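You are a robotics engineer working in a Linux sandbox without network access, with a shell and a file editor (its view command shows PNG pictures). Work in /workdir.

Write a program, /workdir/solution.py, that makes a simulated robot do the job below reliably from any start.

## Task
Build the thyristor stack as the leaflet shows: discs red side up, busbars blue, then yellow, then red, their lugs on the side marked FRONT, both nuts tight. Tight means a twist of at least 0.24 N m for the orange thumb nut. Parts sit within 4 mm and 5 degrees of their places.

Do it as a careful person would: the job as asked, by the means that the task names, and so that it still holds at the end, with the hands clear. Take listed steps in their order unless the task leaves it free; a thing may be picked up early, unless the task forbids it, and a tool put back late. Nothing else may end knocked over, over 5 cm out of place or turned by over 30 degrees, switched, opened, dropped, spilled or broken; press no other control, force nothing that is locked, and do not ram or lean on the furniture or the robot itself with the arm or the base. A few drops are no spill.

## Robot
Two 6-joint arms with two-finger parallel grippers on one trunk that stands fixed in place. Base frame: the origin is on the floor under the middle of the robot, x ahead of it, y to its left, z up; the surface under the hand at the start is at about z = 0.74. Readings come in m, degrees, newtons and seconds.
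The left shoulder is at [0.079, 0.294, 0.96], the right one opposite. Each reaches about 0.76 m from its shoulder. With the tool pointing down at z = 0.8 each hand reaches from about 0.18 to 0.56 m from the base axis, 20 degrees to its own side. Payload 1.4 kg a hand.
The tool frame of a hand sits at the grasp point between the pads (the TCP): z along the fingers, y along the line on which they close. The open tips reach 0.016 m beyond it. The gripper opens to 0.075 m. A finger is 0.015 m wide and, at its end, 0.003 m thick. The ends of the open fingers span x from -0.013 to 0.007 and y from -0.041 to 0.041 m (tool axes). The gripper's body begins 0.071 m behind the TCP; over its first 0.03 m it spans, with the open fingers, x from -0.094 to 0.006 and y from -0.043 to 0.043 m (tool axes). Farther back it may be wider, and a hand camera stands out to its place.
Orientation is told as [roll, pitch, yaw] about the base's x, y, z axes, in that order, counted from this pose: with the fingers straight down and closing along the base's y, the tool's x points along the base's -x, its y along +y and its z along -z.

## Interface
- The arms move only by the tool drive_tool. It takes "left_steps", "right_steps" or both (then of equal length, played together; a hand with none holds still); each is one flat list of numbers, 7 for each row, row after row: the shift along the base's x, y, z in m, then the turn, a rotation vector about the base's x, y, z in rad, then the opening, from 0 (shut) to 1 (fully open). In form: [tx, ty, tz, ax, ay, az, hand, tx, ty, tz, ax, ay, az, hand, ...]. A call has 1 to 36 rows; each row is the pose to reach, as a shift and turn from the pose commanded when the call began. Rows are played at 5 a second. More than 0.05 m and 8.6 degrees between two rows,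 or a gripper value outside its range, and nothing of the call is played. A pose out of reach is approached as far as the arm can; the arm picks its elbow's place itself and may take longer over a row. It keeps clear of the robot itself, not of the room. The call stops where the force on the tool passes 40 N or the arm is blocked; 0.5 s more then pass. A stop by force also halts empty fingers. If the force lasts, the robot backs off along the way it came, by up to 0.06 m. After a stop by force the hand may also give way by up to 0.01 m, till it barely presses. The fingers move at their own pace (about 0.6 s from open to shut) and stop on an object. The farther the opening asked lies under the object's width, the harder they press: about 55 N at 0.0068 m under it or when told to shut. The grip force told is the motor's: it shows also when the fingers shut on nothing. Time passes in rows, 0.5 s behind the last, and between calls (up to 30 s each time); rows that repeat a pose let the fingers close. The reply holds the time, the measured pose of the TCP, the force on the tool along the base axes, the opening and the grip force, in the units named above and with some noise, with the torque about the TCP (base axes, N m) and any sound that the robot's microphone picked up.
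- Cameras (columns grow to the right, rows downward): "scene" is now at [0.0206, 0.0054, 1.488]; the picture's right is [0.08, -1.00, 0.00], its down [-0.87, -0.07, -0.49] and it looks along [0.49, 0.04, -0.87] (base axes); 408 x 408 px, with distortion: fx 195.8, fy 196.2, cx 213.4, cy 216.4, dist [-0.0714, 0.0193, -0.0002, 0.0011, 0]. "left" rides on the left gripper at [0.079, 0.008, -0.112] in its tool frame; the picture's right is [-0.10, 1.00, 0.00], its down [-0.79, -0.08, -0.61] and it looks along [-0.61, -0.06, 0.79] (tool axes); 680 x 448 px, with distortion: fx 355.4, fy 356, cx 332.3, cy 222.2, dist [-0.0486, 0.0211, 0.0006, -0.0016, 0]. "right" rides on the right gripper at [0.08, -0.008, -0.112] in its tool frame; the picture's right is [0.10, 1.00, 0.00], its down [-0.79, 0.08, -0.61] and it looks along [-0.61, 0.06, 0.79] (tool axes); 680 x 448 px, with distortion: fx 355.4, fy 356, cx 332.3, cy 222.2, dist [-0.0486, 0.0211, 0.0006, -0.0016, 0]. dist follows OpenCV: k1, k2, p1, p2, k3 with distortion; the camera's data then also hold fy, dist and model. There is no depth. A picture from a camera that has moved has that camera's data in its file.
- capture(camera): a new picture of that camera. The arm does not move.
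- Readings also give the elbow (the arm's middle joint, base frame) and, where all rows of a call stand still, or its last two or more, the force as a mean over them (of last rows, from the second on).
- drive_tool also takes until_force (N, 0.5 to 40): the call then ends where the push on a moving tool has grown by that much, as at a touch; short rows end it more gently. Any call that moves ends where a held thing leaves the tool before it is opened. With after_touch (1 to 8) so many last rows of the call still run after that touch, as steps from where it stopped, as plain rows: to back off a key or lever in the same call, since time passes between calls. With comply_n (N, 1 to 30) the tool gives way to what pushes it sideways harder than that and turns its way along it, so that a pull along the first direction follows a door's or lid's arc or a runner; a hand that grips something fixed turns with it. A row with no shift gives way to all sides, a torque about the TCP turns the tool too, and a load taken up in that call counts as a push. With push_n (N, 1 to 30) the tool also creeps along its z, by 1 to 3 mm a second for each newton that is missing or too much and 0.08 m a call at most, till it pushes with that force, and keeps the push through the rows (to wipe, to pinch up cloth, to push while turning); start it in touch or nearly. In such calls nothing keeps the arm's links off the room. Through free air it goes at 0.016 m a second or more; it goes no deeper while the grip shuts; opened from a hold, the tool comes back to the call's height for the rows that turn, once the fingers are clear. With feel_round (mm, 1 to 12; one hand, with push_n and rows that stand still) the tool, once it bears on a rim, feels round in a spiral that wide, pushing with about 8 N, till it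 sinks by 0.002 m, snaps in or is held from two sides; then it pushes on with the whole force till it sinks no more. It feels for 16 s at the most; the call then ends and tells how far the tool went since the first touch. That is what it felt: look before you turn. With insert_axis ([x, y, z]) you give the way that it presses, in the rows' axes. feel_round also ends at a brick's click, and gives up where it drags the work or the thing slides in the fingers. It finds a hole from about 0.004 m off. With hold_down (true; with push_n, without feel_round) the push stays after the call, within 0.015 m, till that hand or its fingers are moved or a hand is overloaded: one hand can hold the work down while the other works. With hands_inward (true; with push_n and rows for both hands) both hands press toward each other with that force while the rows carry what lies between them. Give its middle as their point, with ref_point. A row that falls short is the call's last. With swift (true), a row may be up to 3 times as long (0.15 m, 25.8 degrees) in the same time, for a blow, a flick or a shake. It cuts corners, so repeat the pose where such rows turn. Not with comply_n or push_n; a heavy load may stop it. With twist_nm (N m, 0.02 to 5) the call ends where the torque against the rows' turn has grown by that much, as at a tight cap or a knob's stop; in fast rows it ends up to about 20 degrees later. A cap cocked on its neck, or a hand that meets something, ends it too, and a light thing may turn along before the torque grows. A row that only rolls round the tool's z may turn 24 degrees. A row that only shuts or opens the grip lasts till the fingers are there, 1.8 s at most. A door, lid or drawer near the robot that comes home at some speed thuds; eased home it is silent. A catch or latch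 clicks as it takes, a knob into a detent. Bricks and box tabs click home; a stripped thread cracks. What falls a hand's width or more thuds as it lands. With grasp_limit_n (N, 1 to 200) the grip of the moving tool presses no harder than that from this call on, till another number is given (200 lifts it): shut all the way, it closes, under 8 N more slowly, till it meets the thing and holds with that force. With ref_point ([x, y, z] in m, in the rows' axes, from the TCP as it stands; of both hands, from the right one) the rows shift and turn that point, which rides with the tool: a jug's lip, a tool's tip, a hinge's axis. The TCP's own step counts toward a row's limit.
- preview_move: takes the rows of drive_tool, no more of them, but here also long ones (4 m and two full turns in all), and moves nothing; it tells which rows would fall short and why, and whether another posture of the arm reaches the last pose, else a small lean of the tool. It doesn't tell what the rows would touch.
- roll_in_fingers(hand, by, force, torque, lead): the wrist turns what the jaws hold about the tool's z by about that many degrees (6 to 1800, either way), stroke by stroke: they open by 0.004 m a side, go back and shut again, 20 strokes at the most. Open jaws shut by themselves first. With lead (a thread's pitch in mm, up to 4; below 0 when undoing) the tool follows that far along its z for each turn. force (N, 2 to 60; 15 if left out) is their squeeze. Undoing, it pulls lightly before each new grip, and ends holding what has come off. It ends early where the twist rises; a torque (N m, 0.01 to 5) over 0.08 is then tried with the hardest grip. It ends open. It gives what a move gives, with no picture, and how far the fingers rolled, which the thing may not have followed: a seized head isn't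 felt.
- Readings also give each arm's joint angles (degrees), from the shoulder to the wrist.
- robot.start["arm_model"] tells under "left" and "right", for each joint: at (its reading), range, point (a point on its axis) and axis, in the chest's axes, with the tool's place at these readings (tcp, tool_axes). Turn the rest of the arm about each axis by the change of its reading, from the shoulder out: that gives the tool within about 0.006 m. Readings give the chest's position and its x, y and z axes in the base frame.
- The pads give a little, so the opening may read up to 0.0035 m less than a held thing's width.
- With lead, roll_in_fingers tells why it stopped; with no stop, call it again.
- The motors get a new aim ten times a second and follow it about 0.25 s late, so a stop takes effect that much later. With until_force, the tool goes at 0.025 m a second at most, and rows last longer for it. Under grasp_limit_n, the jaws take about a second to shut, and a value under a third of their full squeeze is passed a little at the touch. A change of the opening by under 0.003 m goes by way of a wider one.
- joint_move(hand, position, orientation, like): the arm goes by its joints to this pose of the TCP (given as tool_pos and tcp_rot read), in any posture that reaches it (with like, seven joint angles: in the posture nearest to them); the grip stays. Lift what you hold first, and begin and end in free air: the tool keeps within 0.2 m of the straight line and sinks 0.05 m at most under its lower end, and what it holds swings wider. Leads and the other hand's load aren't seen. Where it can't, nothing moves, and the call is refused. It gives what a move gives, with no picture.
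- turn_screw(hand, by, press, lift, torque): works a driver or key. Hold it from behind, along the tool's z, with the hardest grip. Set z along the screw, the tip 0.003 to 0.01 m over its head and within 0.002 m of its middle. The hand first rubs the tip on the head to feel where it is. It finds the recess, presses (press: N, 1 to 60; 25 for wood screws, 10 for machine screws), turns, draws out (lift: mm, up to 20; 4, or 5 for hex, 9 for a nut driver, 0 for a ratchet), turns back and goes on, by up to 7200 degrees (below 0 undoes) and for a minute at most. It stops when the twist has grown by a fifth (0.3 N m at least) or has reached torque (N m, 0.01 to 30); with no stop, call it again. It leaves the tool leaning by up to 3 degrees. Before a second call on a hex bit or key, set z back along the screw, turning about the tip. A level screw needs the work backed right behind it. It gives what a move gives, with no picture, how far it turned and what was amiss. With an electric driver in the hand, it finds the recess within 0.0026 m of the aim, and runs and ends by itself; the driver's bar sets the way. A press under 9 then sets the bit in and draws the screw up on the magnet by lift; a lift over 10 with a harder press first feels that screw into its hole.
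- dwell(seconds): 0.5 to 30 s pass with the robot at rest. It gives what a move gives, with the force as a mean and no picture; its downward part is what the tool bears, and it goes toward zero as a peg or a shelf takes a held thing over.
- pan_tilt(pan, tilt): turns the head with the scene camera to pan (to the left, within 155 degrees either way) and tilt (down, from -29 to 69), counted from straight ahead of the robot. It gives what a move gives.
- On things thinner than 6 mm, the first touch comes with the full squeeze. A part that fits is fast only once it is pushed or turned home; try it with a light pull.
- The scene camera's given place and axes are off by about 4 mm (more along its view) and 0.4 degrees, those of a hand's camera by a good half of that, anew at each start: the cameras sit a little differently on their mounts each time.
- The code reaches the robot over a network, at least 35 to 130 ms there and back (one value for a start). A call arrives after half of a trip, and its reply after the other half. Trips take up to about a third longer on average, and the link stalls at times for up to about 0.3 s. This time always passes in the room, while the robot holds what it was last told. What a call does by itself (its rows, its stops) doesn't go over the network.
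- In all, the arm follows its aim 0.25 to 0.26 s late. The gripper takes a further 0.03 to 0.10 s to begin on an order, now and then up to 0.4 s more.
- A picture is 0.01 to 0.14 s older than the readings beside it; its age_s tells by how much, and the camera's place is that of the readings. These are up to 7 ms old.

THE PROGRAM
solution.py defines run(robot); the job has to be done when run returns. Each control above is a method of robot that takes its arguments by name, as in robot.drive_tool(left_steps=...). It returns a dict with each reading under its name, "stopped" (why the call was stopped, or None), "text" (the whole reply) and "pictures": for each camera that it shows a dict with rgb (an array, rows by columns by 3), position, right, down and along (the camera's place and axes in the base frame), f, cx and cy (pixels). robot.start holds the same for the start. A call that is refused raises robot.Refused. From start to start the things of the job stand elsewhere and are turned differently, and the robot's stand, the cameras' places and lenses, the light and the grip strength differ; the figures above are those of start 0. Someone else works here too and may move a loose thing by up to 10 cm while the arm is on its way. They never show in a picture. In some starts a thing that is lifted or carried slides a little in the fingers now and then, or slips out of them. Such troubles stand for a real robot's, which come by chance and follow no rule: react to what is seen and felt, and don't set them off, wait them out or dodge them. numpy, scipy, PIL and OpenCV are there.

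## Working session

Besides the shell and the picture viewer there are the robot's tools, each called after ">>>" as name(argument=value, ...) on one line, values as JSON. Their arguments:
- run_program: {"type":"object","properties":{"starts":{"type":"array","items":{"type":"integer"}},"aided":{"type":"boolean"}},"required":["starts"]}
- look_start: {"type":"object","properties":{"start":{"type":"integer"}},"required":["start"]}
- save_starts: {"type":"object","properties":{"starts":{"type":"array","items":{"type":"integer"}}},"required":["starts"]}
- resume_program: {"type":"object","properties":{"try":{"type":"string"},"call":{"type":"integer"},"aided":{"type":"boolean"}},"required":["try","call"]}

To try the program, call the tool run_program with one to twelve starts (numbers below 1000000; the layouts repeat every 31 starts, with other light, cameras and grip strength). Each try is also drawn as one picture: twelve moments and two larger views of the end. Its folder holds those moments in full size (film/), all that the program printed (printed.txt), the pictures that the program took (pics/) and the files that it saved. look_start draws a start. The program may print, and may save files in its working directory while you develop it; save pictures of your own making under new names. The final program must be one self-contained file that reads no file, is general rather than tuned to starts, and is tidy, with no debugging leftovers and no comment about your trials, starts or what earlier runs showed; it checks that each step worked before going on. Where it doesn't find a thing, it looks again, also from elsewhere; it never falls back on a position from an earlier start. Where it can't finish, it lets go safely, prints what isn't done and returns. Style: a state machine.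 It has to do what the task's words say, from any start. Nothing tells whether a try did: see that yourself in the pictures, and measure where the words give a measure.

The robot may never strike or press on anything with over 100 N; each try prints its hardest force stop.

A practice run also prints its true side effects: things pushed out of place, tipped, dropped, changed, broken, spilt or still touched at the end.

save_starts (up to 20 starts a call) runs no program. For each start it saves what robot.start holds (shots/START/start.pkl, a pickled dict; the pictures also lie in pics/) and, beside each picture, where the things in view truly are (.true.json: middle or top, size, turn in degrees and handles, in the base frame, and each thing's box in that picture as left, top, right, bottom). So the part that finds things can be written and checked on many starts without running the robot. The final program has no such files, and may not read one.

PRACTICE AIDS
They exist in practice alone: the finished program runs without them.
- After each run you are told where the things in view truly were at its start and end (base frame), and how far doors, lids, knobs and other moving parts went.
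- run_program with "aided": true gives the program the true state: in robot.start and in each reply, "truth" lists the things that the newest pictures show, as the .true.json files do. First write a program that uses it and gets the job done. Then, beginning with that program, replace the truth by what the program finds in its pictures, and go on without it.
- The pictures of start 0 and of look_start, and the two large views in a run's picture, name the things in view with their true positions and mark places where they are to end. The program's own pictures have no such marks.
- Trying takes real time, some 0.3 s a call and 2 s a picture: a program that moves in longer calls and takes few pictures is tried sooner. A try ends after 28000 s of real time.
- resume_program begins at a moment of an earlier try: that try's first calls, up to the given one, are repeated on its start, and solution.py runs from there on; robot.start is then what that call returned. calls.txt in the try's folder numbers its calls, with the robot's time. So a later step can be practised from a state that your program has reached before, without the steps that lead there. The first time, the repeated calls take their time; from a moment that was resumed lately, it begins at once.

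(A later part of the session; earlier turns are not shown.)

```bash
cd /workdir; cat src/m_job.py
```

```text
# ---------------------------------------------------------------- the job

NUT = 'thumb nut'
LEAFLET = ['insulator', 'blue busbar', 'cooling block', 'disc', 'yellow busbar', 'cooling block', 'disc',
           'red busbar', 'cooling block', 'insulator', 'clamp bar', NUT, NUT]
APPROACH, PRESS = 12 * MM, 4.0
PITCH, LEAD_IN, NEAR_BAR = 1.25 * MM, 5.5 * MM, 0.6 * MM
LIGHT_GRIP, FIRM_GRIP, FULL_GRIP = 10, 35, 200
SNUG, TIGHT = 0.22, 0.42
MOST_FAILURES, MOST_DETOURS, MOST_STROKES = 8, 12, 45


class Job:
    """A state machine: each state does one step, checks it, and names the next state."""

    def __init__(self, robot):
        self.robot, self.belief = robot, Belief()
        self.shapes = {shape.name: shape for shape in (
            foot_shape(), disc_shape(), block_shape(), insulator_shape(), bar_shape(), nut_shape(),
            busbar_shape('blue', -22), busbar_shape('yellow', 0), busbar_shape('red', 22), rest_shape())}
        self.arms = left, right = [Arm(robot, self.belief, side) for side in ('left', 'right')]
        left.partner, right.partner = right, left
        stock = [shape for name, shape in self.shapes.items() for _ in range(LEAFLET.count(name) or 1)]
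        self.room = Room(self.belief, stock, np.array([arm.hand.place[:3, 3] for arm in self.arms]))
        self.eyes, self.planner = Eyes(self.belief, self.room), Planner(self.room, self.arms)
        self.foot, self.stack, self.to_turn, self.move = self.room.things[0], [], [], None
        self.views = self.detours = self.failures = self.strokes = 0
        for arm in self.arms:
            self.eyes.calibrate(arm, arm.picture)

    # ------------------------------------------------------------ helpers

    def travel(self, arm, goal, opening=None):
        """Bring an arm to a pose through free air, slowly where it is tight."""
        opening = arm.opening if arm.held else arm.asked if opening is None else opening
        tight = self.planner.gaps(arm, goal[None], opening)[0] < CLEAR
        entry = self.planner.way_out(arm, goal, opening) if tight else goal
        if length(arm.aimed(), entry) > 0.02 or abs(opening - arm.opening) > 3 * MM:
            arm.follow(self.planner.route(arm, entry, opening), 0.6 if arm.held else 1.0,
                       opening=None if arm.held else opening)
        if tight:
            arm.settle(entry, 3 * MM, tries=2)
            arm.follow([goal], 0.3)

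    def make_way(self, arm, work):
        """Send the other arm home if it stands near the poses that this one will work in."""
        busy = balls(arm.hand.frames(arm.hand.joints(np.array(work))[0]))
        if apart(arm.partner.balls(), busy)[0] < 2 * FAR:
            self.travel(arm.partner, arm.partner.home, 0.0)

    def watch(self, arm, points, work):
        """Let the other hand's camera look at some points while this arm works in some poses."""
        others = self.room.others(self.move.thing)
        self.travel(arm.partner, self.planner.viewpoint(arm.partner, points, others, work), 0.0)

    def inspect(self, arm, points, **how):
        """Send the other arm home, and bring this one's camera to where it sees some points."""
        self.travel(arm.partner, arm.partner.home, 0.0)
        self.travel(arm, self.planner.viewpoint(arm, points, self.room.others(), **how), 0.0)

    def seat(self):
        """The frame that the next part is laid by, its place in that frame, and the height it comes down from."""
        foot, shape = self.foot, self.shapes[LEAFLET[len(self.stack) - 1]]
        if shape.name == NUT:
            taken = self.stack[-1].shape.name == NUT
            return foot, shift(-np.sign(self.stack[-1].T[0, 3]) * ROD_X if taken else -ROD_X, 0, ROD_TOP), 7 * MM
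        if not shape.symmetry:
            return self.stack[-1], shift(z=self.stack[-1].shape.height), 7 * MM
        height = sum(thing.shape.height for thing in self.stack)
        return foot, shift(z=height), ROD_TOP + 4 * MM - height

    def hold(self, move):
        """The thing now rides with the hand; it may slide, and swing about the line between the pads."""
        arm, G = move.arm, move.grip
        swing = np.r_[np.cross(carry(G, PAD)[0], G[:3, 1]), G[:3, 1]] * 3 * DEG
        slack = adjoint(G) * [2 * MM, 0.5 * MM, 2 * MM, 0.8 * DEG, 0, 0.8 * DEG]
        self.belief.put(move.thing, inv(G), np.c_[slack, swing], arm.hand)
        move.thing.slack = 3 * np.c_[slack, swing]
        arm.held, arm.hand.load, arm.gripped = move.thing, move.thing.shape.weight, arm.opening
        arm.load_point = carry(inv(G), move.thing.shape.middle[None])

    def raise_clear(self, arm):
        """Lift the held thing over its neighbours, or off the rods."""
        thing = arm.held
        place = (inv(self.foot.world()) @ thing.world())[:3, 3]
        if thing.shape.symmetry and norm(place[:2]) < 15 * MM:
            height = ROD_TOP + 15 * MM - place[2]
        else:
            height = np.clip(TABLE + 0.3 - thing.world()[2, 3], 0, HOVER + 10 * MM)
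        poses = shift(z=np.linspace(0, max(height, 0), 9)) @ arm.aimed()
        reached = np.logical_and.accumulate(arm.hand.joints(poses, DEG, 8 * DEG)[1]).sum()
        arm.follow([poses[max(reached - 1, 0)]], 0.25, force=thing.shape.weight * EZ)

    def release(self, arm, T, sigma, parent=None):
        """The held thing now lies at T."""
        thing, arm.held, arm.hand.load = arm.held, None, 0.0
        thing.slack = None
        self.belief.put(thing, T, thing.free(sigma), parent)

    def let_go(self, arm, T, sigma, parent=None):
        """Hand the weight over, open the fingers a little and draw back."""
        opening = opened(self.move.width, TO_LEAVE)
        self.release(arm, T, sigma, parent)
        arm.play(np.tile(arm.aim, (3, 1)), force=0 * EZ)
        arm.fingers(opening, grasp_limit_n=FULL_GRIP)
        arm.follow([self.planner.way_out(arm, arm.aimed(), opening)], 0.3)

    def withdraw(self, arm):
        """Let go of whatever is between the fingers, and back out of a tight place."""
        opening = opened(arm.opening, TO_LEAVE) if arm.asked < arm.opening - 2 * MM else arm.asked
        arm.play(np.tile(arm.aim, (4, 1)), opening, force=0 * EZ, grasp_limit_n=FULL_GRIP)
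        if self.planner.gaps(arm, arm.aimed()[None], opening)[0] < FAR:
            arm.follow([self.planner.way_out(arm, arm.aimed(), opening)], 0.3)

    def wiggle(self, arm, place, radius):
        """Let the held thing rub round a place, so that it finds its way in."""
        k = np.arange(1, 25)
        size = radius * np.sin(np.pi * k / 24).clip(0) ** 0.7
        twist = turn(2, 0.6 * size / ROD_X * np.sin(0.55 * k) * (arm.held.shape.symmetry > 0))
        poses = place @ shift(size * np.cos(0.9 * k), size * np.sin(0.9 * k)) @ twist @ inv(arm.held.T)
        arm.play(arm.hand.joints(poses)[0])

    # ------------------------------------------------------------ states: finding things

    def head_pictures(self):
        yield self.robot.capture(camera='scene')['pictures']['scene']
        for pan in (0, 30, -30):
            self.robot.pan_tilt(pan=pan, tilt=58)
            yield self.robot.capture(camera='scene')['pictures']['scene']

    def survey(self):
        """Measure the bench with the head camera, and again when the arms are out of its way."""
        eyes = self.eyes
        if not eyes.find_mat(self.robot.start['pictures']['scene']) and not any(map(eyes.find_mat, self.head_pictures())):
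            raise Trouble('the bench is not seen')
        for arm in self.arms:
            homes = shift(0.26, arm.sign * np.arange(0.36, 0.15, -0.04), 1.02) @ tool_axes(0.0, 10 * DEG)
            gaps = self.room.from_walls(balls(arm.hand.frames(arm.hand.joints(homes)[0]))) - BALL_RADII
            arm.home = homes[np.minimum(gaps.min(1), 40 * MM).argmax()]
            self.travel(arm, arm.home, 0.0)
        for data in self.head_pictures():
            if eyes.find_mat(data) and eyes.find_leaflet(data):
                break
        self.room.search_anew()
        return self.search

    def search(self):
        """Look at one more part of the bench, till all is found or all is seen. At first each hand looks twice."""
        room, lost = self.room, self.room.lost()
        if not (lost and room.unseen.max() > 0) and (self.stack or self.views >= 4):
            self.views = 0
            return self.choose if self.stack else self.read_foot
        last = lost[0].middle() if lost and self.stack else room.patches.mean(0) * [1, 0, 1]
        arm = sorted(self.arms, key=lambda arm: -np.sign(last[1]) * arm.sign)[self.views // 2 % 2]
        cost = norm(room.patches[:, :2] - last[:2]) + 0.7 * norm(room.patches - arm.hand.place[:3, 3])
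        cost += (room.unseen <= 0) - 0.15 * room.unseen
        distances = norm(room.patches - room.patches[cost.argmin()])
        self.views += 1
        room.unseen -= distances < 0.06
        self.inspect(arm, room.patches[distances < 0.16] + 0.025 * EZ, above=0.22 if self.foot.lost() else 0.06)
        self.eyes.look_round(arm)
        return self.search

    def read_foot(self):
        """The front of the foot is its lettered side: the near one, unless that is blank."""
        foot = self.foot
        if foot.lost():
            raise Trouble('the foot is not found')
        face = np.stack(grid(spaced(-56, 56, 1), [-38], spaced(5, 11, 1)), 1) * MM
        arm = min(self.arms, key=lambda arm: (inv(foot.T) @ arm.hand.place)[1, 3])
        self.inspect(arm, carry(foot.T, face[::29]), above=0.05, facing=-foot.T[:3, 1])
        lettered = self.eyes.lettered(arm, carry(foot.T, face)) if foot in self.eyes.look(arm) else None
        if lettered is None:
            raise Trouble('the side of the foot is not seen')
        if not lettered:
            self.belief.put(foot, foot.T @ turn(2, np.pi), spread(2, 0.2, 0.15, 2))
        self.stack.append(foot)
        return self.choose

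    # ------------------------------------------------------------ states: stacking

    def leaves(self, part, things):
        """The ways to hold a part at its seat, among some things."""
        base, place, lift = self.seat()
        seat, shape = base.world() @ place, part.shape
        if shape.name == NUT:
            return self.planner.wrenches(part, seat)
        return self.planner.holds(part, seat, TO_LEAVE, lift + APPROACH, things, not shape.symmetry)

    def plan(self, part):
        """The next move of a part toward its seat."""
        return self.planner.transfer(part, self.leaves(part, self.room.others(part)), 2 + 3 * self.detours)

    def make_room(self, part):
        """Think loose things away, the nearest first, till the part can be moved; then clear that way."""
        room, planner = self.room, self.planner
        centre = part.middle() if self.leaves(part, room.others(part)) else self.foot.middle()
        loose = [thing for thing in room.others(part, *self.stack) if thing.shape.grips]
        loose.sort(key=lambda thing: norm(thing.middle() - centre) - thing.shape.radius)
        for count in (1, 3, len(loose)):
            room.thought_away = loose[:count]
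            move = self.plan(part) or planner.haul(part)
            room.thought_away = []
            if move:
                points = swept(move)
                gaps = {thing: thing.shape.field(carry(inv(thing.world()), points)).min() for thing in loose[:count]}
                for thing in sorted(gaps, key=gaps.get)[:3]:
                    clearing = gaps[thing] < 30 * MM and (planner.put_away(thing, points) or planner.haul(thing))
                    if clearing:
                        return clearing

    def choose(self):
        """Plan the next move of the part that the leaflet asks for."""
        if not self.stack or self.room.lost() and self.room.unseen.max() > 0:
            return self.search
        if self.foot.lost():
            raise Trouble('the foot is not found')
        if self.to_turn:
            return self.reach_nut
        if len(self.stack) > len(LEAFLET):
            return self.finish
        name = LEAFLET[len(self.stack) - 1]
        parts = [thing for thing in self.room.others(*self.stack) if thing.shape.name == name]
        parts = [part for part in parts if part.parent is self.foot] or parts
        if not parts:
            raise Trouble(f'the {name} is not found')
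        self.eyes.moved = False
        self.move = (cheapest(map(self.plan, parts))
                     or cheapest(self.planner.haul(part) for part in parts if not self.planner.takes(part))
                     or cheapest(map(self.make_room, parts)))
        if self.move is None or self.detours > MOST_DETOURS:
            raise Trouble(f'no way was found to bring the {name} to the stack')
        return self.haul if isinstance(self.move, Haul) else self.fetch

    def as_planned(self, arm, thing, tool):
        """Look from over a thing: it must be seen, and nothing may have been moved since the plan was made."""
        seen = thing in self.eyes.look(arm)
        if not seen and thing.parent is None and not thing.lost():
            if self.failures:
                self.room.lose(thing)
            raise Trouble(f'the {thing.shape.name} is not seen')
        return not thing.lost() and not self.eyes.moved and length(arm.aimed(), tool(HOVER)) < 1.2

    def haul(self):
        """Dip the shut fingertips into a hole of a thing that lies too far off, and pull it nearer."""
        _, thing, arm, twin, hook, way = self.move

        def tool(height):
            return shift(z=height) @ thing.world() @ twin @ hook

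        self.make_way(arm, [tool(0), shift(*way) @ tool(0.1)])
        self.travel(arm, tool(HOVER), 0.0)
        if not self.as_planned(arm, thing, tool):
            return self.choose
        arm.settle(tool(12 * MM), 2 * MM, tries=3)
        self.eyes.look(arm)
        arm.settle(tool(7 * MM), 1.2 * MM)
        arm.load_point, start = PAD, tool(0)
        arm.follow([start], 0.15)
        arm.exert(-PRESS * EZ)
        before = carry(arm.hand.world(), PAD)[0]
        arm.follow([shift(*way) @ start], 0.15, force=0.6 * (PRESS + thing.shape.weight) * way / norm(way) - PRESS * EZ)
        arm.aim = arm.hand.q
        arm.exert(0 * EZ)
        gone = (carry(arm.hand.world(), PAD)[0] - before) * [1, 1, 0]
        self.belief.put(thing, trailed(thing.world() @ twin, gone) @ inv(twin), spread(8, 0.3, 0.3, 15))
        arm.follow([self.planner.way_out(arm, arm.aimed(), 0.0)], 0.3)
        self.eyes.look(arm)
        self.detours += 1
        return self.choose

    def fetch(self):
        move = self.move
        arm, thing = move.arm, move.thing

        def tool(height):
            return shift(z=height) @ thing.world() @ move.grip

        self.make_way(arm, [tool(0), tool(0.1), move.goal @ move.grip, shift(z=0.1) @ move.goal @ move.grip])
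        self.travel(arm, tool(HOVER), opened(move.width, TO_TAKE if thing.parent is None else TO_LEAVE))
        if not self.as_planned(arm, thing, tool):
            return self.choose
        surprise = length(arm.aimed(), tool(HOVER))
< truncated lines 284-291 >
...hing.shape.name}')
        self.hold(move)
        self.raise_clear(arm)
        self.eyes.look(arm)
        return self.bring if move.final else self.set_aside

    def set_aside(self):
        """Put the held thing down on the bench, to be taken with another grip."""
        move = self.move
        arm, thing = move.arm, move.thing
        tool = move.goal @ move.grip
        droop = max(move.goal[2, 3] - carry(tool @ thing.T, thing.shape.corners)[:, 2].min(), 0)
        self.make_way(arm, [tool, shift(z=0.1) @ tool])
        self.travel(arm, shift(z=HOVER + droop) @ tool)
        arm.settle(shift(z=12 * MM + droop) @ tool, 3 * MM, tries=2)
        arm.follow([shift(z=-2 * MM) @ tool], 0.15)
        self.let_go(arm, move.goal, spread(3, 0.3, 0.3, 3))
        self.eyes.look(arm)
        self.detours += 1
        return self.choose

    def bring(self):
        """Carry the held part over its seat, with the other hand's camera watching."""
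        move, (base, place, lift) = self.move, self.seat()
        arm, thing = move.arm, move.thing
        self.place = inv(base.world()) @ move.goal
        self.place[:2, 3] = place[:2, 3]
        if thing.shape.symmetry:
            self.place = place @ turn(2, np.pi * round(yaw_of(self.place) / np.pi))
        places = shift(z=np.array([lift, 0, lift / 2, lift + 0.04])) @ base.world() @ self.place
        points = np.vstack([*carry(places[[0, 0, 1]], thing.shape.clumps[::3, 0]),
                            carry(places[0], HOLES - 0.02 * EZ)])
        work = places @ inv(thing.T)
        work = np.concatenate([work, [arm.aimed(), self.planner.way_out(arm, work[1], arm.opening)]])
        if thing.shape.name == NUT:
            turns = self.planner.stroke(arm, thing, places[1], move.grip)[0]
            work = np.concatenate([work, places[1] @ turns @ move.grip])
        self.watch(arm, points, work)
        self.travel(arm, shift(z=APPROACH) @ work[0])
        return self.thread if thing.shape.name == NUT else self.lower

    def over_seat(self, height):
        return shift(z=height) @ self.seat()[0].world() @ self.place

    def marks(self):
        return HOLES if self.move.thing.shape.symmetry else HOLES * 0.3

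    def short_of(self, height):
        """How far the held part hangs above a height over its seat."""
        return (carry(self.move.thing.world(), self.marks()) - carry(self.over_seat(height), self.marks()))[:, 2].max()

    def line_up(self):
        lift, arm, thing = self.seat()[2], self.move.arm, self.move.thing
        for height, tolerance in ((lift + 5 * MM, 2 * MM), (lift, 0.8 * MM)):
            seen = self.eyes.look(arm.partner) + self.eyes.look(arm)
            if not set(seen) & set(self.stack) or length(thing.world(), self.over_seat(height)) > 2:
                raise Trouble('the stack is not seen under the part')
            arm.settle(self.over_seat(height) @ inv(thing.T), tolerance, carry(thing.T, self.marks()))

    def sink(self, height, allowed, pace):
        """Let the held part down to a height over its seat, working it in where it catches."""
        arm, thing = self.move.arm, self.move.thing
        arm.follow([self.over_seat(height) @ inv(thing.T)], pace)
        for radius in (2 * MM, 4 * MM):
            if self.short_of(height) > allowed:
                self.wiggle(arm, self.over_seat(height), radius)
        if self.short_of(height) > allowed:
            self.eyes.look(arm.partner)
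            self.eyes.look(arm)
            if self.short_of(height) > allowed:
                raise Trouble(f'the {thing.shape.name} does not go down')

    def lower(self):
        """Line the part up with its seat, let it down, and let go."""
        lift = self.seat()[2]
        self.line_up()
        for height, pace in ((lift - 12 * MM, 0.12), (lift - 45 * MM, 0.2)):
            if height > 5 * MM:
                self.sink(height, 4 * MM, pace)
        self.sink(-2.5 * MM, 4 * MM, 0.2 if lift > 20 * MM else 0.12)
        if not self.move.thing.shape.symmetry:
            self.wiggle(self.move.arm, self.over_seat(-2.5 * MM), 2.5 * MM)
        self.let_go(self.move.arm, self.seated(), spread(1.5, 1.5, 2, 2), self.foot)
        self.belief.loosen(self.foot, spread(0.5, 0, 0, 0.5))
        return self.check

    def seated(self):
        base, level, _ = self.seat()
        return inv(self.foot.world()) @ base.world() @ level @ turn(2, yaw_of(self.place))

    def sits(self, thing):
        off = inv(self.seated()) @ thing.T
        return norm(off[:2, 3]) < 3.5 * MM and abs(off[2, 3]) < 2 * MM and off[2, 2] > np.cos(3.5 * DEG)

    def check(self):
        """See that the part sits in its place; in doubt, look again from nearer. If not, it is taken up again."""
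        arm, thing = self.move.arm, self.move.thing
        if thing in self.eyes.look(arm) + self.eyes.look(arm.partner) and self.sits(thing):
            return self.done_with(thing)
        self.belief.put(thing, self.seated(), thing.free(spread(2, 1.5, 3, 3)), self.foot)
        seen, matches, thing.slack = [], [0], thing.free(PUSH)
        for viewer in (arm, arm.partner):
            self.inspect(viewer, carry(thing.world(), thing.shape.spots[:, :3] + thing.shape.spots[:, 3:6] * MM),
                         facing=EZ - self.foot.T[:3, 1])
            seen += self.eyes.look(viewer)
            matches += np.equal(*self.eyes.colours(viewer, thing)).tolist()
        thing.slack = None
        if thing not in seen and np.mean(matches) < 0.3:
            self.room.lose(thing)
            raise Trouble(f'the {thing.shape.name} is not on the stack')
        if not self.sits(thing):
            raise Trouble(f'the {thing.shape.name} does not sit in its place')
        return self.done_with(thing)

    def done_with(self, thing):
        self.stack.append(thing)
        self.detours = self.failures = self.strokes = self.planner.whim = 0
        return self.choose

    # ------------------------------------------------------------ states: the nuts

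    def thread(self):
        """Slip the held nut over the end of its rod, and give it a first turn."""
        (foot, place, _), arm, nut = self.seat(), self.move.arm, self.move.thing
        self.line_up()
        self.sink(-LEAD_IN - 2 * MM, 5 * MM, 0.1)
        arm.exert(-0.7 * EZ)
        start = self.over_seat(-LEAD_IN)
        turns = self.planner.stroke(arm, nut, start, self.move.grip)[0]
        arm.play(arm.hand.joints(start @ turns @ inv(nut.T))[0], grasp_limit_n=LIGHT_GRIP)
        self.let_go(arm, shift(z=-LEAD_IN) @ place, spread(0.3, 1, 0.3, 0), foot)
        if nut not in self.eyes.look(arm) + self.eyes.look(arm.partner):
            self.inspect(arm, carry(nut.world(), nut.shape.clumps[:, 0]))
            if nut not in self.eyes.look(arm) and np.equal(*self.eyes.colours(arm, nut)).sum() < 3:
                self.room.lose(nut)
                raise Trouble('the nut is not on its rod')
        self.to_turn.append(nut)
        return self.done_with(nut)

    def rod_place(self, nut):
        return self.foot.world() @ shift(np.sign(nut.T[0, 3]) * ROD_X, 0, nut.T[2, 3])

    def on_nut(self, turns):
        return self.rod_place(self.move.thing) @ turns @ self.move.grip

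    def bar(self):
        return self.stack[LEAFLET.index('clamp bar') + 1]

    def over_bar(self, nut):
        """How far a nut stands over the clamp bar, were that level."""
        return nut.T[2, 3] - self.bar().T[2, 3] - self.bar().shape.height

    def reach_nut(self):
        """Put the open fingers round a nut on its rod, with the other hand's camera watching."""
        nut = self.to_turn[0]
        holds = self.planner.wrenches(nut, self.rod_place(nut))
        if not holds:
            raise Trouble('no hand can turn the nut')
        arm, (grip, width, cost) = holds[0].arm, nut.shape.grips[holds[0].grip]
        self.move = Move(cost, nut, arm, grip, width, nut.world(), True, holds[0])
        self.turns = self.planner.stroke(arm, nut, self.rod_place(nut), grip)[0]
        work = self.on_nut(self.turns[::-1])
        points = np.vstack([carry(thing.world(), thing.shape.clumps[:, 0]) for thing in (nut, nut, self.bar())])
        self.watch(arm, points, np.concatenate([work[[-1]], work, [arm.aimed(), shift(z=0.05) @ work[-1]]]))
        self.travel(arm, shift(z=HOVER) @ work[-1], opened(width, TO_TAKE))
        nut.slack, self.strokes = nut.free(spread(0.5, 3, 2, 0)), 0
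        self.eyes.look(arm.partner)
        self.eyes.look(arm)
        arm.follow([self.on_nut(self.turns[0])], 0.2)
        arm.load_point = PAD
        return self.run_down if self.over_bar(nut) > NEAR_BAR or len(self.stack) <= len(LEAFLET) else self.tighten

    def twist(self, turns, grip, torque, press=0.0):
        """Take hold of the nut, turn it, let go and go back. Tells how far it turned if it came to a stop."""
        arm, nut, opening = self.move.arm, self.move.thing, opened(self.move.width, 11 * MM)
        self.strokes += 1
        if self.strokes > MOST_STROKES:
            raise Trouble('the nut does not come tight')
        arm.settle(self.on_nut(turns[0]), 2 * MM, tries=2)
        arm.fingers(0.0, grasp_limit_n=grip)
        if not -5 * MM < arm.opening - self.move.width < 2.5 * MM:
            raise Trouble('the fingers missed the nut')
        start = arm.hand.world()
        stop = arm.play(arm.hand.joints(self.on_nut(turns[1:]))[0], force=-press * EZ, twist_nm=torque)
        turned = -step_between(start, arm.hand.world())[5]
        nut.T[2, 3] -= min(PITCH * turned / (2 * np.pi), self.over_bar(nut) + NEAR_BAR)
        self.belief.loosen(self.foot, spread(0.2, 0, 0, 0.2))
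        if press:
            arm.exert(0 * EZ)
        arm.fingers(opening, grasp_limit_n=FULL_GRIP)
        back = self.turns[0] @ turn(2, np.linspace(-turned, 0, int(abs(turned) / NOTCH) + 2))
        arm.play(arm.hand.joints(self.on_nut(back))[0])
        return turned if stop else None

    def run_down(self):
        """Quick strokes with a light grip. The first nut must stop short of the clamp bar, or it would tip it."""
        nut, alone = self.move.thing, len(self.stack) <= len(LEAFLET)
        for _ in range(3):
            if alone and self.over_bar(nut) < NEAR_BAR:
                return self.leave_nut
            press = 1.0 if nut.T[2, 3] > ROD_TOP - LEAD_IN - MM else 0.0
            if self.twist(self.turns, LIGHT_GRIP, SNUG, press) is not None or self.over_bar(nut) < -NEAR_BAR / 2:
                return self.leave_nut if alone else self.tighten
        self.eyes.look(self.move.arm.partner)
        return self.run_down

    def tighten(self):
        """Turn slowly with a firm grip up to the torque; a second go must find the nut tight already."""
        slowly = self.turns[0] @ turn(2, -np.arange(37) * 0.8 * DEG)
        for _ in range(3):
            turned = self.twist(slowly, FIRM_GRIP, TIGHT)
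            if turned is None:
                break
            if turned < 6 * DEG:
                return self.leave_nut
        return self.run_down

    def leave_nut(self):
        """Draw back, and see that the nut is down. If it had to be tightened, the other one is tried again."""
        arm, nut = self.move.arm, self.move.thing
        arm.follow([self.planner.way_out(arm, arm.aimed(), arm.opening)], 0.3)
        self.belief.loosen(nut, spread(0, 1, 0, 0))
        self.eyes.look(arm)
        self.eyes.look(arm.partner)
        nut.slack = None
        if self.over_bar(nut) > 3 * NEAR_BAR:
            raise Trouble('the nut is not down on the clamp bar')
        self.to_turn = [other for other in self.stack[-2:]
                        if other.shape is nut.shape and other is not nut and self.strokes > 1]
        return self.choose

    # ------------------------------------------------------------ states: troubles and the end

    def react(self, trouble):
        print(f'Trouble: {trouble}.')
        self.failures += 1
        self.planner.whim = min(self.failures, 3)
        return self.recover if self.failures <= MOST_FAILURES else self.give_up

    def recover(self):
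        """Back out of a step that went wrong. A part in the hand gets another go, or is put down to be taken anew."""
        if not len(self.room.patches):
            return self.survey
        for arm in self.arms:
            if arm.dropped():
                return self.after_drop
            if arm.held:
                self.raise_clear(arm)
                self.eyes.look(arm)
                if self.failures > 1:
                    self.travel(arm.partner, arm.partner.home, 0.0)
                if self.move.final and self.failures % 3 and not self.foot.lost():
                    return self.bring
                self.move = self.planner.put_back(self.move) or self.move
                return self.bring if self.move.final else self.set_aside
        for arm in self.arms:
            self.withdraw(arm)
        for arm in sorted(self.arms, key=lambda arm: length(arm.aimed(), arm.home)):
            self.travel(arm, arm.home, 0.0)
        if self.room.lost():
            self.room.search_anew()
        return self.choose

    def after_drop(self):
        """A part has slipped out. Over its seat it may have fallen into place; otherwise it must be sought."""
        arm, thing = self.move.arm, self.move.thing
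        over_seat = self.move.final and norm((thing.world() - self.move.goal)[:2, 3]) < 12 * MM
        if over_seat and thing.shape.name != NUT:
            self.release(arm, self.seated(), spread(3, 2, 4, 3), self.foot)
            self.withdraw(arm)
            return self.check
        self.release(arm, thing.world(), np.zeros(6))
        self.room.lose(thing)
        self.withdraw(arm)
        return self.choose

    def give_up(self):
        """Put down what is held, draw back, and tell what is left undone."""
        for arm in [arm for arm in self.arms if arm.home is not None]:
            with suppress(Trouble):
                if arm.held and not arm.dropped():
                    self.raise_clear(arm)
                    self.move = self.planner.put_back(self.move) or self.move._replace(final=True)
                    if not self.move.final:
                        self.set_aside()
            with suppress(Trouble):
                if arm.held and not arm.dropped():
                    poses = shift(z=-np.arange(60) * 5 * MM) @ arm.aimed()
                    arm.follow([poses[np.argmin(self.planner.gaps(arm, poses) > 2 * MM)]], 0.2)
            with suppress(Trouble):
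                arm.held = None
                self.withdraw(arm)
                self.travel(arm, arm.home)
        missing = LEAFLET[max(len(self.stack) - 1, 0):]
        print(f'Not done. Not on the stack: {", ".join(missing) or "nothing"}. '
              f'Nuts not tight: {missing.count(NUT) + len(self.to_turn)}.')

    def finish(self):
        for arm in self.arms:
            self.travel(arm, arm.home)
        print('The stack is built, and both nuts are tight.')
```

```bash
cd /workdir; sed -n 280,295p src/m_job.py; cat src/h_planner.py src/z_run.py
```

```text
        self.travel(arm, tool(HOVER), opened(move.width, TO_TAKE if thing.parent is None else TO_LEAVE))
        if not self.as_planned(arm, thing, tool):
            return self.choose
        surprise = length(arm.aimed(), tool(HOVER))
        arm.settle(tool(HOVER - 10 * MM), 2 * MM, tries=3)
        if surprise > 0.07:
            self.eyes.look(arm)
        arm.follow([tool(1.5 * MM)], 0.25)
        arm.settle(tool(0), 1.5 * MM, tries=3)
        arm.fingers(0.0)
        if not -5 * MM < arm.opening - move.width < 2.5 * MM:
            raise Trouble(f'the fingers missed the {thing.shape.name}')
        self.hold(move)
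        self.raise_clear(arm)
        self.eyes.look(arm)
        return self.bring if move.final else self.set_aside
# ---------------------------------------------------------------- planning

CLEAR, TIPS, HOVER = 15 * MM, 6 * MM, 30 * MM
TO_TAKE, TO_LEAVE = 15 * MM, 7 * MM
Hold = namedtuple('Hold', 'cost arm grip place')
Move = namedtuple('Move', 'cost thing arm grip width goal final hold')
Haul = namedtuple('Haul', 'cost thing arm twin tool way')
TRAIL, NOTCH = 68 * MM, 7 * DEG


def move_between(cost, thing, take, place, final):
    """Take a thing by a hold, and put it at a place: in the stack (final), or on the bench."""
    twin, (grip, width, _) = inv(thing.world()) @ take.place, thing.shape.grips[take.grip]
    return Move(cost, thing, take.arm, twin @ grip, width, place @ inv(twin), final, take)


def trailed(T, way):
    """Where a thing comes to lie when it is pulled a way along the bench by its hole at +x."""
    bearing = np.arctan2(way[..., 1], way[..., 0])
    swing = 2 * np.arctan(np.tan(wrap(yaw_of(T) - bearing) / 2) * np.exp(-norm(way) / TRAIL))
    return shift(*(carry(T, HOLES)[1] + way).T) @ turn(2, bearing + swing) @ shift(-ROD_X)


def swept(move):
    """Points near the bench that the hand and the thing take up in a move."""
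    if isinstance(move, Haul):
        start, ways = move.thing.world() @ move.twin, np.linspace(0 * EZ, move.way, 8)
        places, tools, opening = trailed(start, ways), shift(*ways.T) @ start @ move.tool, 0.0
    else:
        places, opening = np.array([move.thing.world(), move.goal]), opened(move.width, TO_TAKE)
        tools = places @ move.grip
    points = np.vstack([*carry(tools, np.vstack(move.arm.gripper.corners(opening))),
                        *carry(places, move.thing.shape.clumps[:, 0])])
    return points[points[:, 2] < TABLE + 45 * MM]


def cheapest(moves):
    return min(filter(None, moves), key=lambda move: move.cost, default=None)


def crowding(gap):
    """The cost of a clearance."""
    return np.where(gap > 3 * MM, 25 * MM / np.maximum(gap, MM) - 25 * MM / FAR, np.inf)


def strain(q):
    """The cost of a posture that is stretched or twisted."""
    return np.exp(-q[:, 2] / (22 * DEG)) * 2 + abs(q[:, 4:]).sum(1) * 0.3


def opened(width, extra):
    return min(width + extra, FULL_OPENING)


class Planner:
    def __init__(self, room, arms):
        self.room, self.arms, self.random, self.whim = room, arms, np.random.default_rng(1), 0.0

    def gaps(self, arm, T, opening=None):
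        """Clearance of an arm and its load at the tool poses T; below zero out of reach."""
        q, ok = arm.hand.joints(T, 2 * DEG, 11 * DEG)
        out, things = np.full(len(T), -1.0), self.room.others(arm.held)
        if ok.any():
            opening = arm.opening if opening is None else opening
            gaps = [self.room.gap(arm, q[ok], opening, things), apart(balls(arm.hand.frames(q[ok])), arm.partner.balls())]
            if arm.held:
                load = T[ok] @ arm.held.T
                gaps += [self.room.gap_of(arm.held.shape, load, things),
                         self.room.over_bench(carry(load, arm.held.shape.corners)).min(1),
                         self.room.inside(load[:, :3, 3]),
                         (norm(carry(load, arm.held.shape.corners)[:, :, None] - arm.partner.balls())
                          - BALL_RADII).min((1, 2))]
            out[ok] = np.min(gaps, 0)
        return out

    def route(self, arm, goal, opening):
        """Via poses that lead to a goal through free air: a roadmap whose edges are checked as needed."""
        ends = np.array([arm.aimed(), goal])
        end_gaps = self.gaps(arm, ends, opening)

        def free(A, B, clear):
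            T = between(A, B, int(2.5 * length(A, B)) + 2)
            need = np.minimum(clear, np.min([gap - 2 * MM + 0.4 * clear * length(end, T)
                                             for gap, end in zip(np.maximum(end_gaps, -0.05), ends)], 0))
            return (self.gaps(arm, T, opening) >= need).all()

        if free(*ends, CLEAR):
            return [goal]
        for count, scatter, clear in ((120, 0.05, CLEAR), (400, 0.1, CLEAR), (400, 0.12, CLEAR / 2)):
            t = np.clip(self.random.uniform(-0.4, 1.4, (count, 1)), 0, 1)
            vias = arm.hand.frames(arm.aim + t * (arm.hand.joints(goal)[0] - arm.aim))[:, 6]
            inward = arm.hand.place[:3, 3] + 0.2 * EZ - vias[:, :3, 3]
            vias[:, :3, 3] += (self.random.normal(size=(count, 3)) * scatter * self.random.random((count, 1))
                               + inward * self.random.uniform(0, 0.4, (count, 1))
                               + EZ * self.random.uniform(0, 0.15, (count, 1)))
            nodes = np.concatenate([ends, vias[self.gaps(arm, vias, opening) > clear + 3 * MM][:150]])
            i, j = grid(np.arange(len(nodes)), np.arange(len(nodes)))
            cost, checked = (length(nodes[i], nodes[j]) + 1.5).reshape(len(nodes), -1), set()
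            for _ in range(250):
                total, before = dijkstra(cost, indices=1, return_predecessors=True)
                if np.isinf(total[0]):
                    break
                path = [0]
                while path[-1] != 1:
                    path.append(before[path[-1]])
                for a, b in zip(path, path[1:]):
                    if (a, b) not in checked and not free(nodes[a], nodes[b], clear):
                        cost[a, b] = cost[b, a] = np.inf
                        break
                    checked.add((a, b))
                else:
                    return list(nodes[path[1:]])
        raise Trouble(f'the {arm.side} arm finds no free way')

    def way_out(self, arm, T, opening):
        """The pose that is best drawn back to from T, with the fingers moving in their own plane."""
        back = np.cross(T[:3, 1], EZ)
        angles = np.array([0, 25, 50, 70, 85, -25, -50]) * DEG
        back *= -np.sign(back @ (T[:3, 2] - T[:3, 0])) / norm(back)
        steps = np.outer(np.cos(angles), EZ) + np.outer(np.sin(angles), back)
        distances = np.arange(1, 16) * 10 * MM
        poses = shift(*(steps[:, None] * distances[:, None]).reshape(-1, 3).T) @ T
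        gaps, shut = (self.gaps(arm, poses, each).reshape(len(steps), -1) for each in (opening, 0.0))
        score = gaps[:, :5].mean(1, keepdims=True) + np.minimum.accumulate(gaps, 1) + np.minimum(gaps, shut)
        return poses[(score + steps[:, 2:] * MM - 0.03 * distances - (distances < 35 * MM)).argmax()]

    def viewpoint(self, arm, points, things, work=None, above=0.0, facing=EZ):
        """A pose from which an arm's camera sees the points, clear of the partner's work poses."""
        count, uniform, target = 900, self.random.uniform, points.mean(0)
        bearing = np.arctan2(*(target - arm.hand.place[:3, 3])[1::-1])
        T = tool_axes(bearing + uniform(-1.1, 1.1, count), uniform(-10, 62, count) * DEG, uniform(-0.3, 0.3, count))
        rays = np.c_[uniform(-0.6, 0.6, count), uniform(-0.45, 0.1, count), np.ones(count)]
        rays *= (uniform(0.2, 0.44, count) / norm(rays))[:, None]
        T[:, :3, 3] = target - carry(T @ arm.eye.T, rays[:, None])[:, 0]
        if work is not None:
            T[0] = arm.aimed()
        T = T[(T[:, 2, 3] > TABLE + 0.06) & (carry(T, np.vstack(arm.gripper.corners(0.0)))[..., 2].min(1) > TABLE + above)]
        T = T[self.gaps(arm, T, 0.0) >= FAR]
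        blockers = [moved_solids(thing.world(), thing.shape.solids) for thing in things] + [Fingers.solids]
        partner = arm.partner
        if work is not None:
            busy = balls(partner.hand.frames(partner.hand.joints(work)[0]))
            T = T[apart(balls(arm.hand.frames(arm.hand.joints(T)[0])), busy) > 2 * FAR]
        for pose in [partner.hand.world()] if work is None else work[:2]:
            blockers.append(moved_solids(pose, partner.gripper.solids(partner.opening, False)))
        if not len(T):
            raise Trouble(f'the {arm.side} arm finds no place to look from')
        blockers, own = np.concatenate(blockers), moved_solids(inv(arm.eye.T), arm.gripper.solids(0.0, True))
        scores = []
        for pose in T[:120]:
            V = inv(pose @ arm.eye.T)
            shown = arm.picture.shows(carry(V, points), np.concatenate([own, moved_solids(V, blockers)]))
            sight = carry(V, target[None])[0]
            score = shown.mean() - 0.8 * norm(sight) - 0.004 * length(arm.aimed(), pose)
            if work is None:
                score -= 0.4 * (V[:3, :3] @ facing @ sight) / norm(sight)
            else:
                other = target - (work[0] @ partner.eye.T)[:3, 3]
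                score -= 0.3 * abs(V[:3, :3] @ other @ sight) / norm(other) / norm(sight)
                score -= 0.5 * max(0.45 + V[:3, 2] @ sight / norm(sight), 0)
            scores.append(score + 0.05 * (length(arm.aimed(), pose) < 0.01))
        return T[np.argmax(scores)]

    def rate(self, arm, shape, places, grips, things, extra, lift):
        """The least cost of holding a thing at each place by each grip, and the twin of the place that has it."""
        tools = np.array([shape.grips[k][0] for k in grips])
        widths = np.array([shape.grips[k][1] for k in grips])
        T = places[:, None, None] @ shape.twins[None, None] @ tools[None, :, None]
        cost, ok = np.full(T.shape[:3], np.inf), arm.hand.joints(T)[1]
        for width in np.unique(widths):
            index = np.nonzero(ok & (widths == width)[:, None])
            poses, gap, effort = T[index], np.full(len(index[0]), FAR), np.zeros(len(index[0]))
            for height in sorted({0, lift / 3, lift}):
                alive = np.nonzero(gap > 3 * MM)[0]
                if len(alive):
                    joints, reached = arm.hand.joints(shift(z=height) @ poses[alive])
                    clearance = self.room.gap(arm, joints, opened(width, extra), things, TIPS)
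                    gap[alive] = np.minimum(gap[alive], clearance * reached)
                    effort[alive] = np.maximum(effort[alive], strain(joints))
            cost[index] = crowding(gap) + effort
        return cost.min(2), places[:, None] @ shape.twins[cost.argmin(2)]

    def free_spots(self, thing, count):
        """Poses in which a thing could lie on the bench with room round it."""
        room, shape = self.room, thing.shape
        points = self.random.choice(room.patches, 12 * count) + self.random.uniform(-25, 25, (12 * count, 3)) * MM
        spots = shift(*points.T[:2], TABLE) @ turn(2, self.random.uniform(-np.pi, np.pi, len(points)))
        spots = spots[room.holds_up(shape, spots) & room.within_reach(points, 0.68)]
        return spots[room.gap_of(shape, spots, room.others(thing)) > 10 * MM][:count]

    def holds(self, thing, place, extra, lift, things, loosely=False):
        """The ways to hold a thing at a place, the best first. Loosely, it may hang a little askew or high."""
        shape, found = thing.shape, []
        for arm in self.arms:
            places, costs = [place], [0]
            if loosely:
                across = np.cross(place[:3, 3] - arm.hand.place[:3, 3], EZ)
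                for tilt, high, cost in ((3, 0.8, 1), (6, 1.6, 2.5), (0, 3, 3), (0, 6, 6)):
                    places.append(stepped(place, np.r_[high * MM * EZ, tilt * DEG * across / norm(across)]))
                    costs.append(cost)
            cost, twins = self.rate(arm, shape, np.array(places), range(len(shape.grips)), things, extra, lift)
            cost += np.add.outer(costs, [grip[2] + self.whim * self.random.random() for grip in shape.grips])
            found += [Hold(cost[n, k], arm, k, twins[n, k]) for k, n in enumerate(cost.argmin(0)) if cost[n, k] < np.inf]
        return sorted(found, key=lambda hold: hold.cost)

    def takes(self, thing):
        """The ways to take a thing from the bench, or out of the stack, where it is gripped as if it lay level."""
        T, others = thing.world(), self.room.others(thing)
        if thing.parent is None:
            return self.holds(thing, T, TO_TAKE, HOVER, others)
        return self.holds(thing, shift(*T[:3, 3]) @ turn(2, yaw_of(T)), TO_LEAVE, 10 * MM, others, not thing.shape.symmetry)

    def best_at(self, thing, spots, holds, extra):
        """For each spot, the least cost of going on with one of the holds, that hold, and the spot's twin for it."""
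        best = [(np.inf, None, None)] * len(spots)
        for arm in self.arms:
            own = [hold for hold in holds if hold.arm is arm][:6]
            if own and len(spots):
                cost, twins = self.rate(arm, thing.shape, spots, [hold.grip for hold in own],
                                        self.room.others(thing), extra, HOVER)
                cost += [hold.cost for hold in own]
                best = [min(old, (cost[n, k], own[k], twins[n, k]), key=lambda entry: entry[0])
                        for n, (old, k) in enumerate(zip(best, cost.argmin(1)))]
        return best

    def transfer(self, thing, leaves, patience):
        """The next move toward one of the holds at a thing's seat: straight there, or to a spot for a better grip."""
        shape, takes = thing.shape, self.takes(thing)
        moves = [move_between(take.cost + leave.cost - shape.grips[take.grip][2], thing, take, leave.place, True)
                 for take in takes for leave in leaves if (take.arm, take.grip) == (leave.arm, leave.grip)]
        direct = min([move.cost for move in moves], default=np.inf)
        if takes and leaves and direct > leaves[0].cost + patience + 1:
            spots = self.free_spots(thing, 400 if shape.symmetry else 50)
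            onward = np.array([entry[0] for entry in self.best_at(thing, spots, leaves, TO_TAKE)])
            good = np.argsort(onward)[:60 if shape.symmetry else 10]
            for n, (cost, take, place) in zip(good, self.best_at(thing, spots[good], takes, TO_LEAVE)):
                if onward[n] + cost < np.inf:
                    way = norm(place[:3, 3] - thing.world()[:3, 3])
                    moves.append(move_between(onward[n] + patience + 0.3 * cost + 2 * way, thing, take, place, False))
        return cheapest(moves)

    def put_away(self, thing, points):
        """A move that takes a thing away from some points."""
        spots = self.free_spots(thing, 150 if thing.shape.symmetry else 50)
        spots = spots[norm(spots[:, None, :2, 3] - points[:, :2]).min(1) > thing.shape.radius + 25 * MM]
        moves = [move_between(cost + 10 * norm(place[:3, 3] - thing.world()[:3, 3]), thing, take, place, False)
                 for cost, take, place in self.best_at(thing, spots, self.takes(thing), TO_LEAVE) if take]
        return cheapest(moves)

    def put_back(self, move):
        """A move that sets a held thing down, where one of the hands can take it again."""
        thing, spots = move.thing, self.free_spots(move.thing, 300 if move.thing.shape.symmetry else 50)
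        twin = thing.shape.grips[move.hold.grip][0] @ inv(move.grip)
        return cheapest(move._replace(cost=cost + 3 * norm(place[:3, 3] - thing.middle()), goal=place @ twin, final=False)
                        for cost, take, place in self.best_at(thing, spots, [move.hold], TO_TAKE) if cost < np.inf)

    def stroke(self, arm, nut, place, grip):
        """The longest clockwise run of turns of a nut at a place that a grip can follow, and its cost."""
        away = np.arctan2(*(arm.hand.place[:3, 3] - place[:3, 3])[1::-1])
        turns = turn(2, away + np.pi - yaw_of(place @ grip) - np.arange(0, 2 * np.pi, NOTCH))
        q, ok = arm.hand.joints(place @ turns @ grip, 6 * DEG, 22 * DEG)
        if ok.any():
            ok[ok] = self.room.gap(arm, q[ok], 42 * MM, self.room.others(nut), TIPS) > 7 * MM
        runs = ndimage.label(ok)[0]
        run = np.nonzero(ok & (runs == np.bincount(runs, ok).argmax()))[0]
        if len(run) < 6:
            return turns[:1], np.inf
        run = run[max(len(run) - 15, 0) // 2:][:15]
        return turns[run], 60 / len(run) + 2 * strain(q[run]).mean()

    def wrenches(self, nut, place):
        """The ways to hold a nut on its rod for turning, the best first."""
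        found = []
        for arm in self.arms:
            for k, (grip, _, cost) in enumerate(nut.shape.grips):
                turns, effort = self.stroke(arm, nut, place, grip)
                found.append(Hold(cost + effort + self.whim * self.random.random(), arm, k, place @ turns[0]))
        return sorted([hold for hold in found if hold.cost < np.inf], key=lambda hold: hold.cost)

    def hooks(self, arm, thing, hole):
        """Poses in which the corner of the shut fingertips dips into a hole, with their costs, the best first."""
        count, uniform = 2500, self.random.uniform
        bearing = np.arctan2(*(hole - arm.hand.place[:3, 3])[1::-1])
        roll = uniform(-1, 1, count) * uniform(0, 1.7, count)
        T = tool_axes(bearing + uniform(-0.6, 0.6, count), uniform(25, 72, count) * DEG, roll)
        corners = carry(T, TIP)
        T[:, :3, 3] = hole - 3 * MM * EZ - corners[np.arange(count), corners[..., 2].argmin(1)]
        q, ok = arm.hand.joints(T)
        T, q, roll = T[ok][:400], q[ok][:400], roll[ok][:400]
        if not len(T):
            return []
        cost = crowding(self.room.gap(arm, q, 0.0, self.room.others(thing), TIPS)) + strain(q) + 2 * roll ** 2
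        cost[~arm.hand.joints(shift(z=HOVER) @ T)[1]] = np.inf
        return [(cost[n], T[n]) for n in np.argsort(cost)[:3] if cost[n] < np.inf]

    def haul(self, thing):
        """The best way to pull a thing that no grip reaches to where one does."""
        room, shape, found = self.room, thing.shape, []
        others, bearings = room.others(thing), around(18)
        ways = bearings[:, None] * np.arange(1, 15)[:, None] * 10 * MM
        for twin in shape.twins if shape.symmetry and thing.parent is None else []:
            T = thing.world() @ twin
            hooks = [(cost, arm, tool) for arm in self.arms
                     for cost, tool in self.hooks(arm, thing, carry(T, HOLES)[1] + shape.height * EZ)]
            if not hooks:
                continue
            spots = trailed(T, ways.reshape(-1, 3))
            gaps = room.gap_of(shape, spots, others).reshape(ways.shape[:2])
            free = room.holds_up(shape, spots).reshape(gaps.shape)
            free &= gaps > min(room.gap_of(shape, T[None], others)[0] - 2 * MM, 5 * MM)
            onward = np.full(gaps.shape, np.inf)
            ends = np.logical_and.accumulate(free, 1) & (np.arange(gaps.shape[1]) % 2 == 1)
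            grips = np.argsort([cost for _, _, cost in shape.grips])
            if ends.any():
                places = spots[ends.ravel()]
                onward[ends] = 25 * np.min([norm(places[:, :2, 3] - arm.hand.place[:2, 3]) for arm in self.arms], 0)
                onward[ends] += np.min([np.minimum(self.rate(arm, shape, places, grips[::2], others, TO_TAKE, 0)[0], 8)
                                        for arm in self.arms], (0, 2))
            for cost, arm, tool in hooks:
                q, ok = arm.hand.joints(shift(*ways[free].T) @ tool)
                gap = np.zeros(free.shape)
                gap[free] = ok * room.gap(arm, q, 0.0, others, TIPS)
                total = cost + onward + 8 * norm(ways) + crowding(np.minimum.accumulate(np.minimum(gap, gaps + 5 * MM), 1))
                best = np.unravel_index(total.argmin(), total.shape)
                if total[best] < np.inf:
                    found.append(Haul(total[best], thing, arm, twin, inv(T) @ tool, ways[best]))
        return cheapest(found)
def run(robot):
    job = Job(robot)
    state = job.survey
    while state:
        try:
            state = state()
        except Trouble as trouble:
            state = job.react(trouble)
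```

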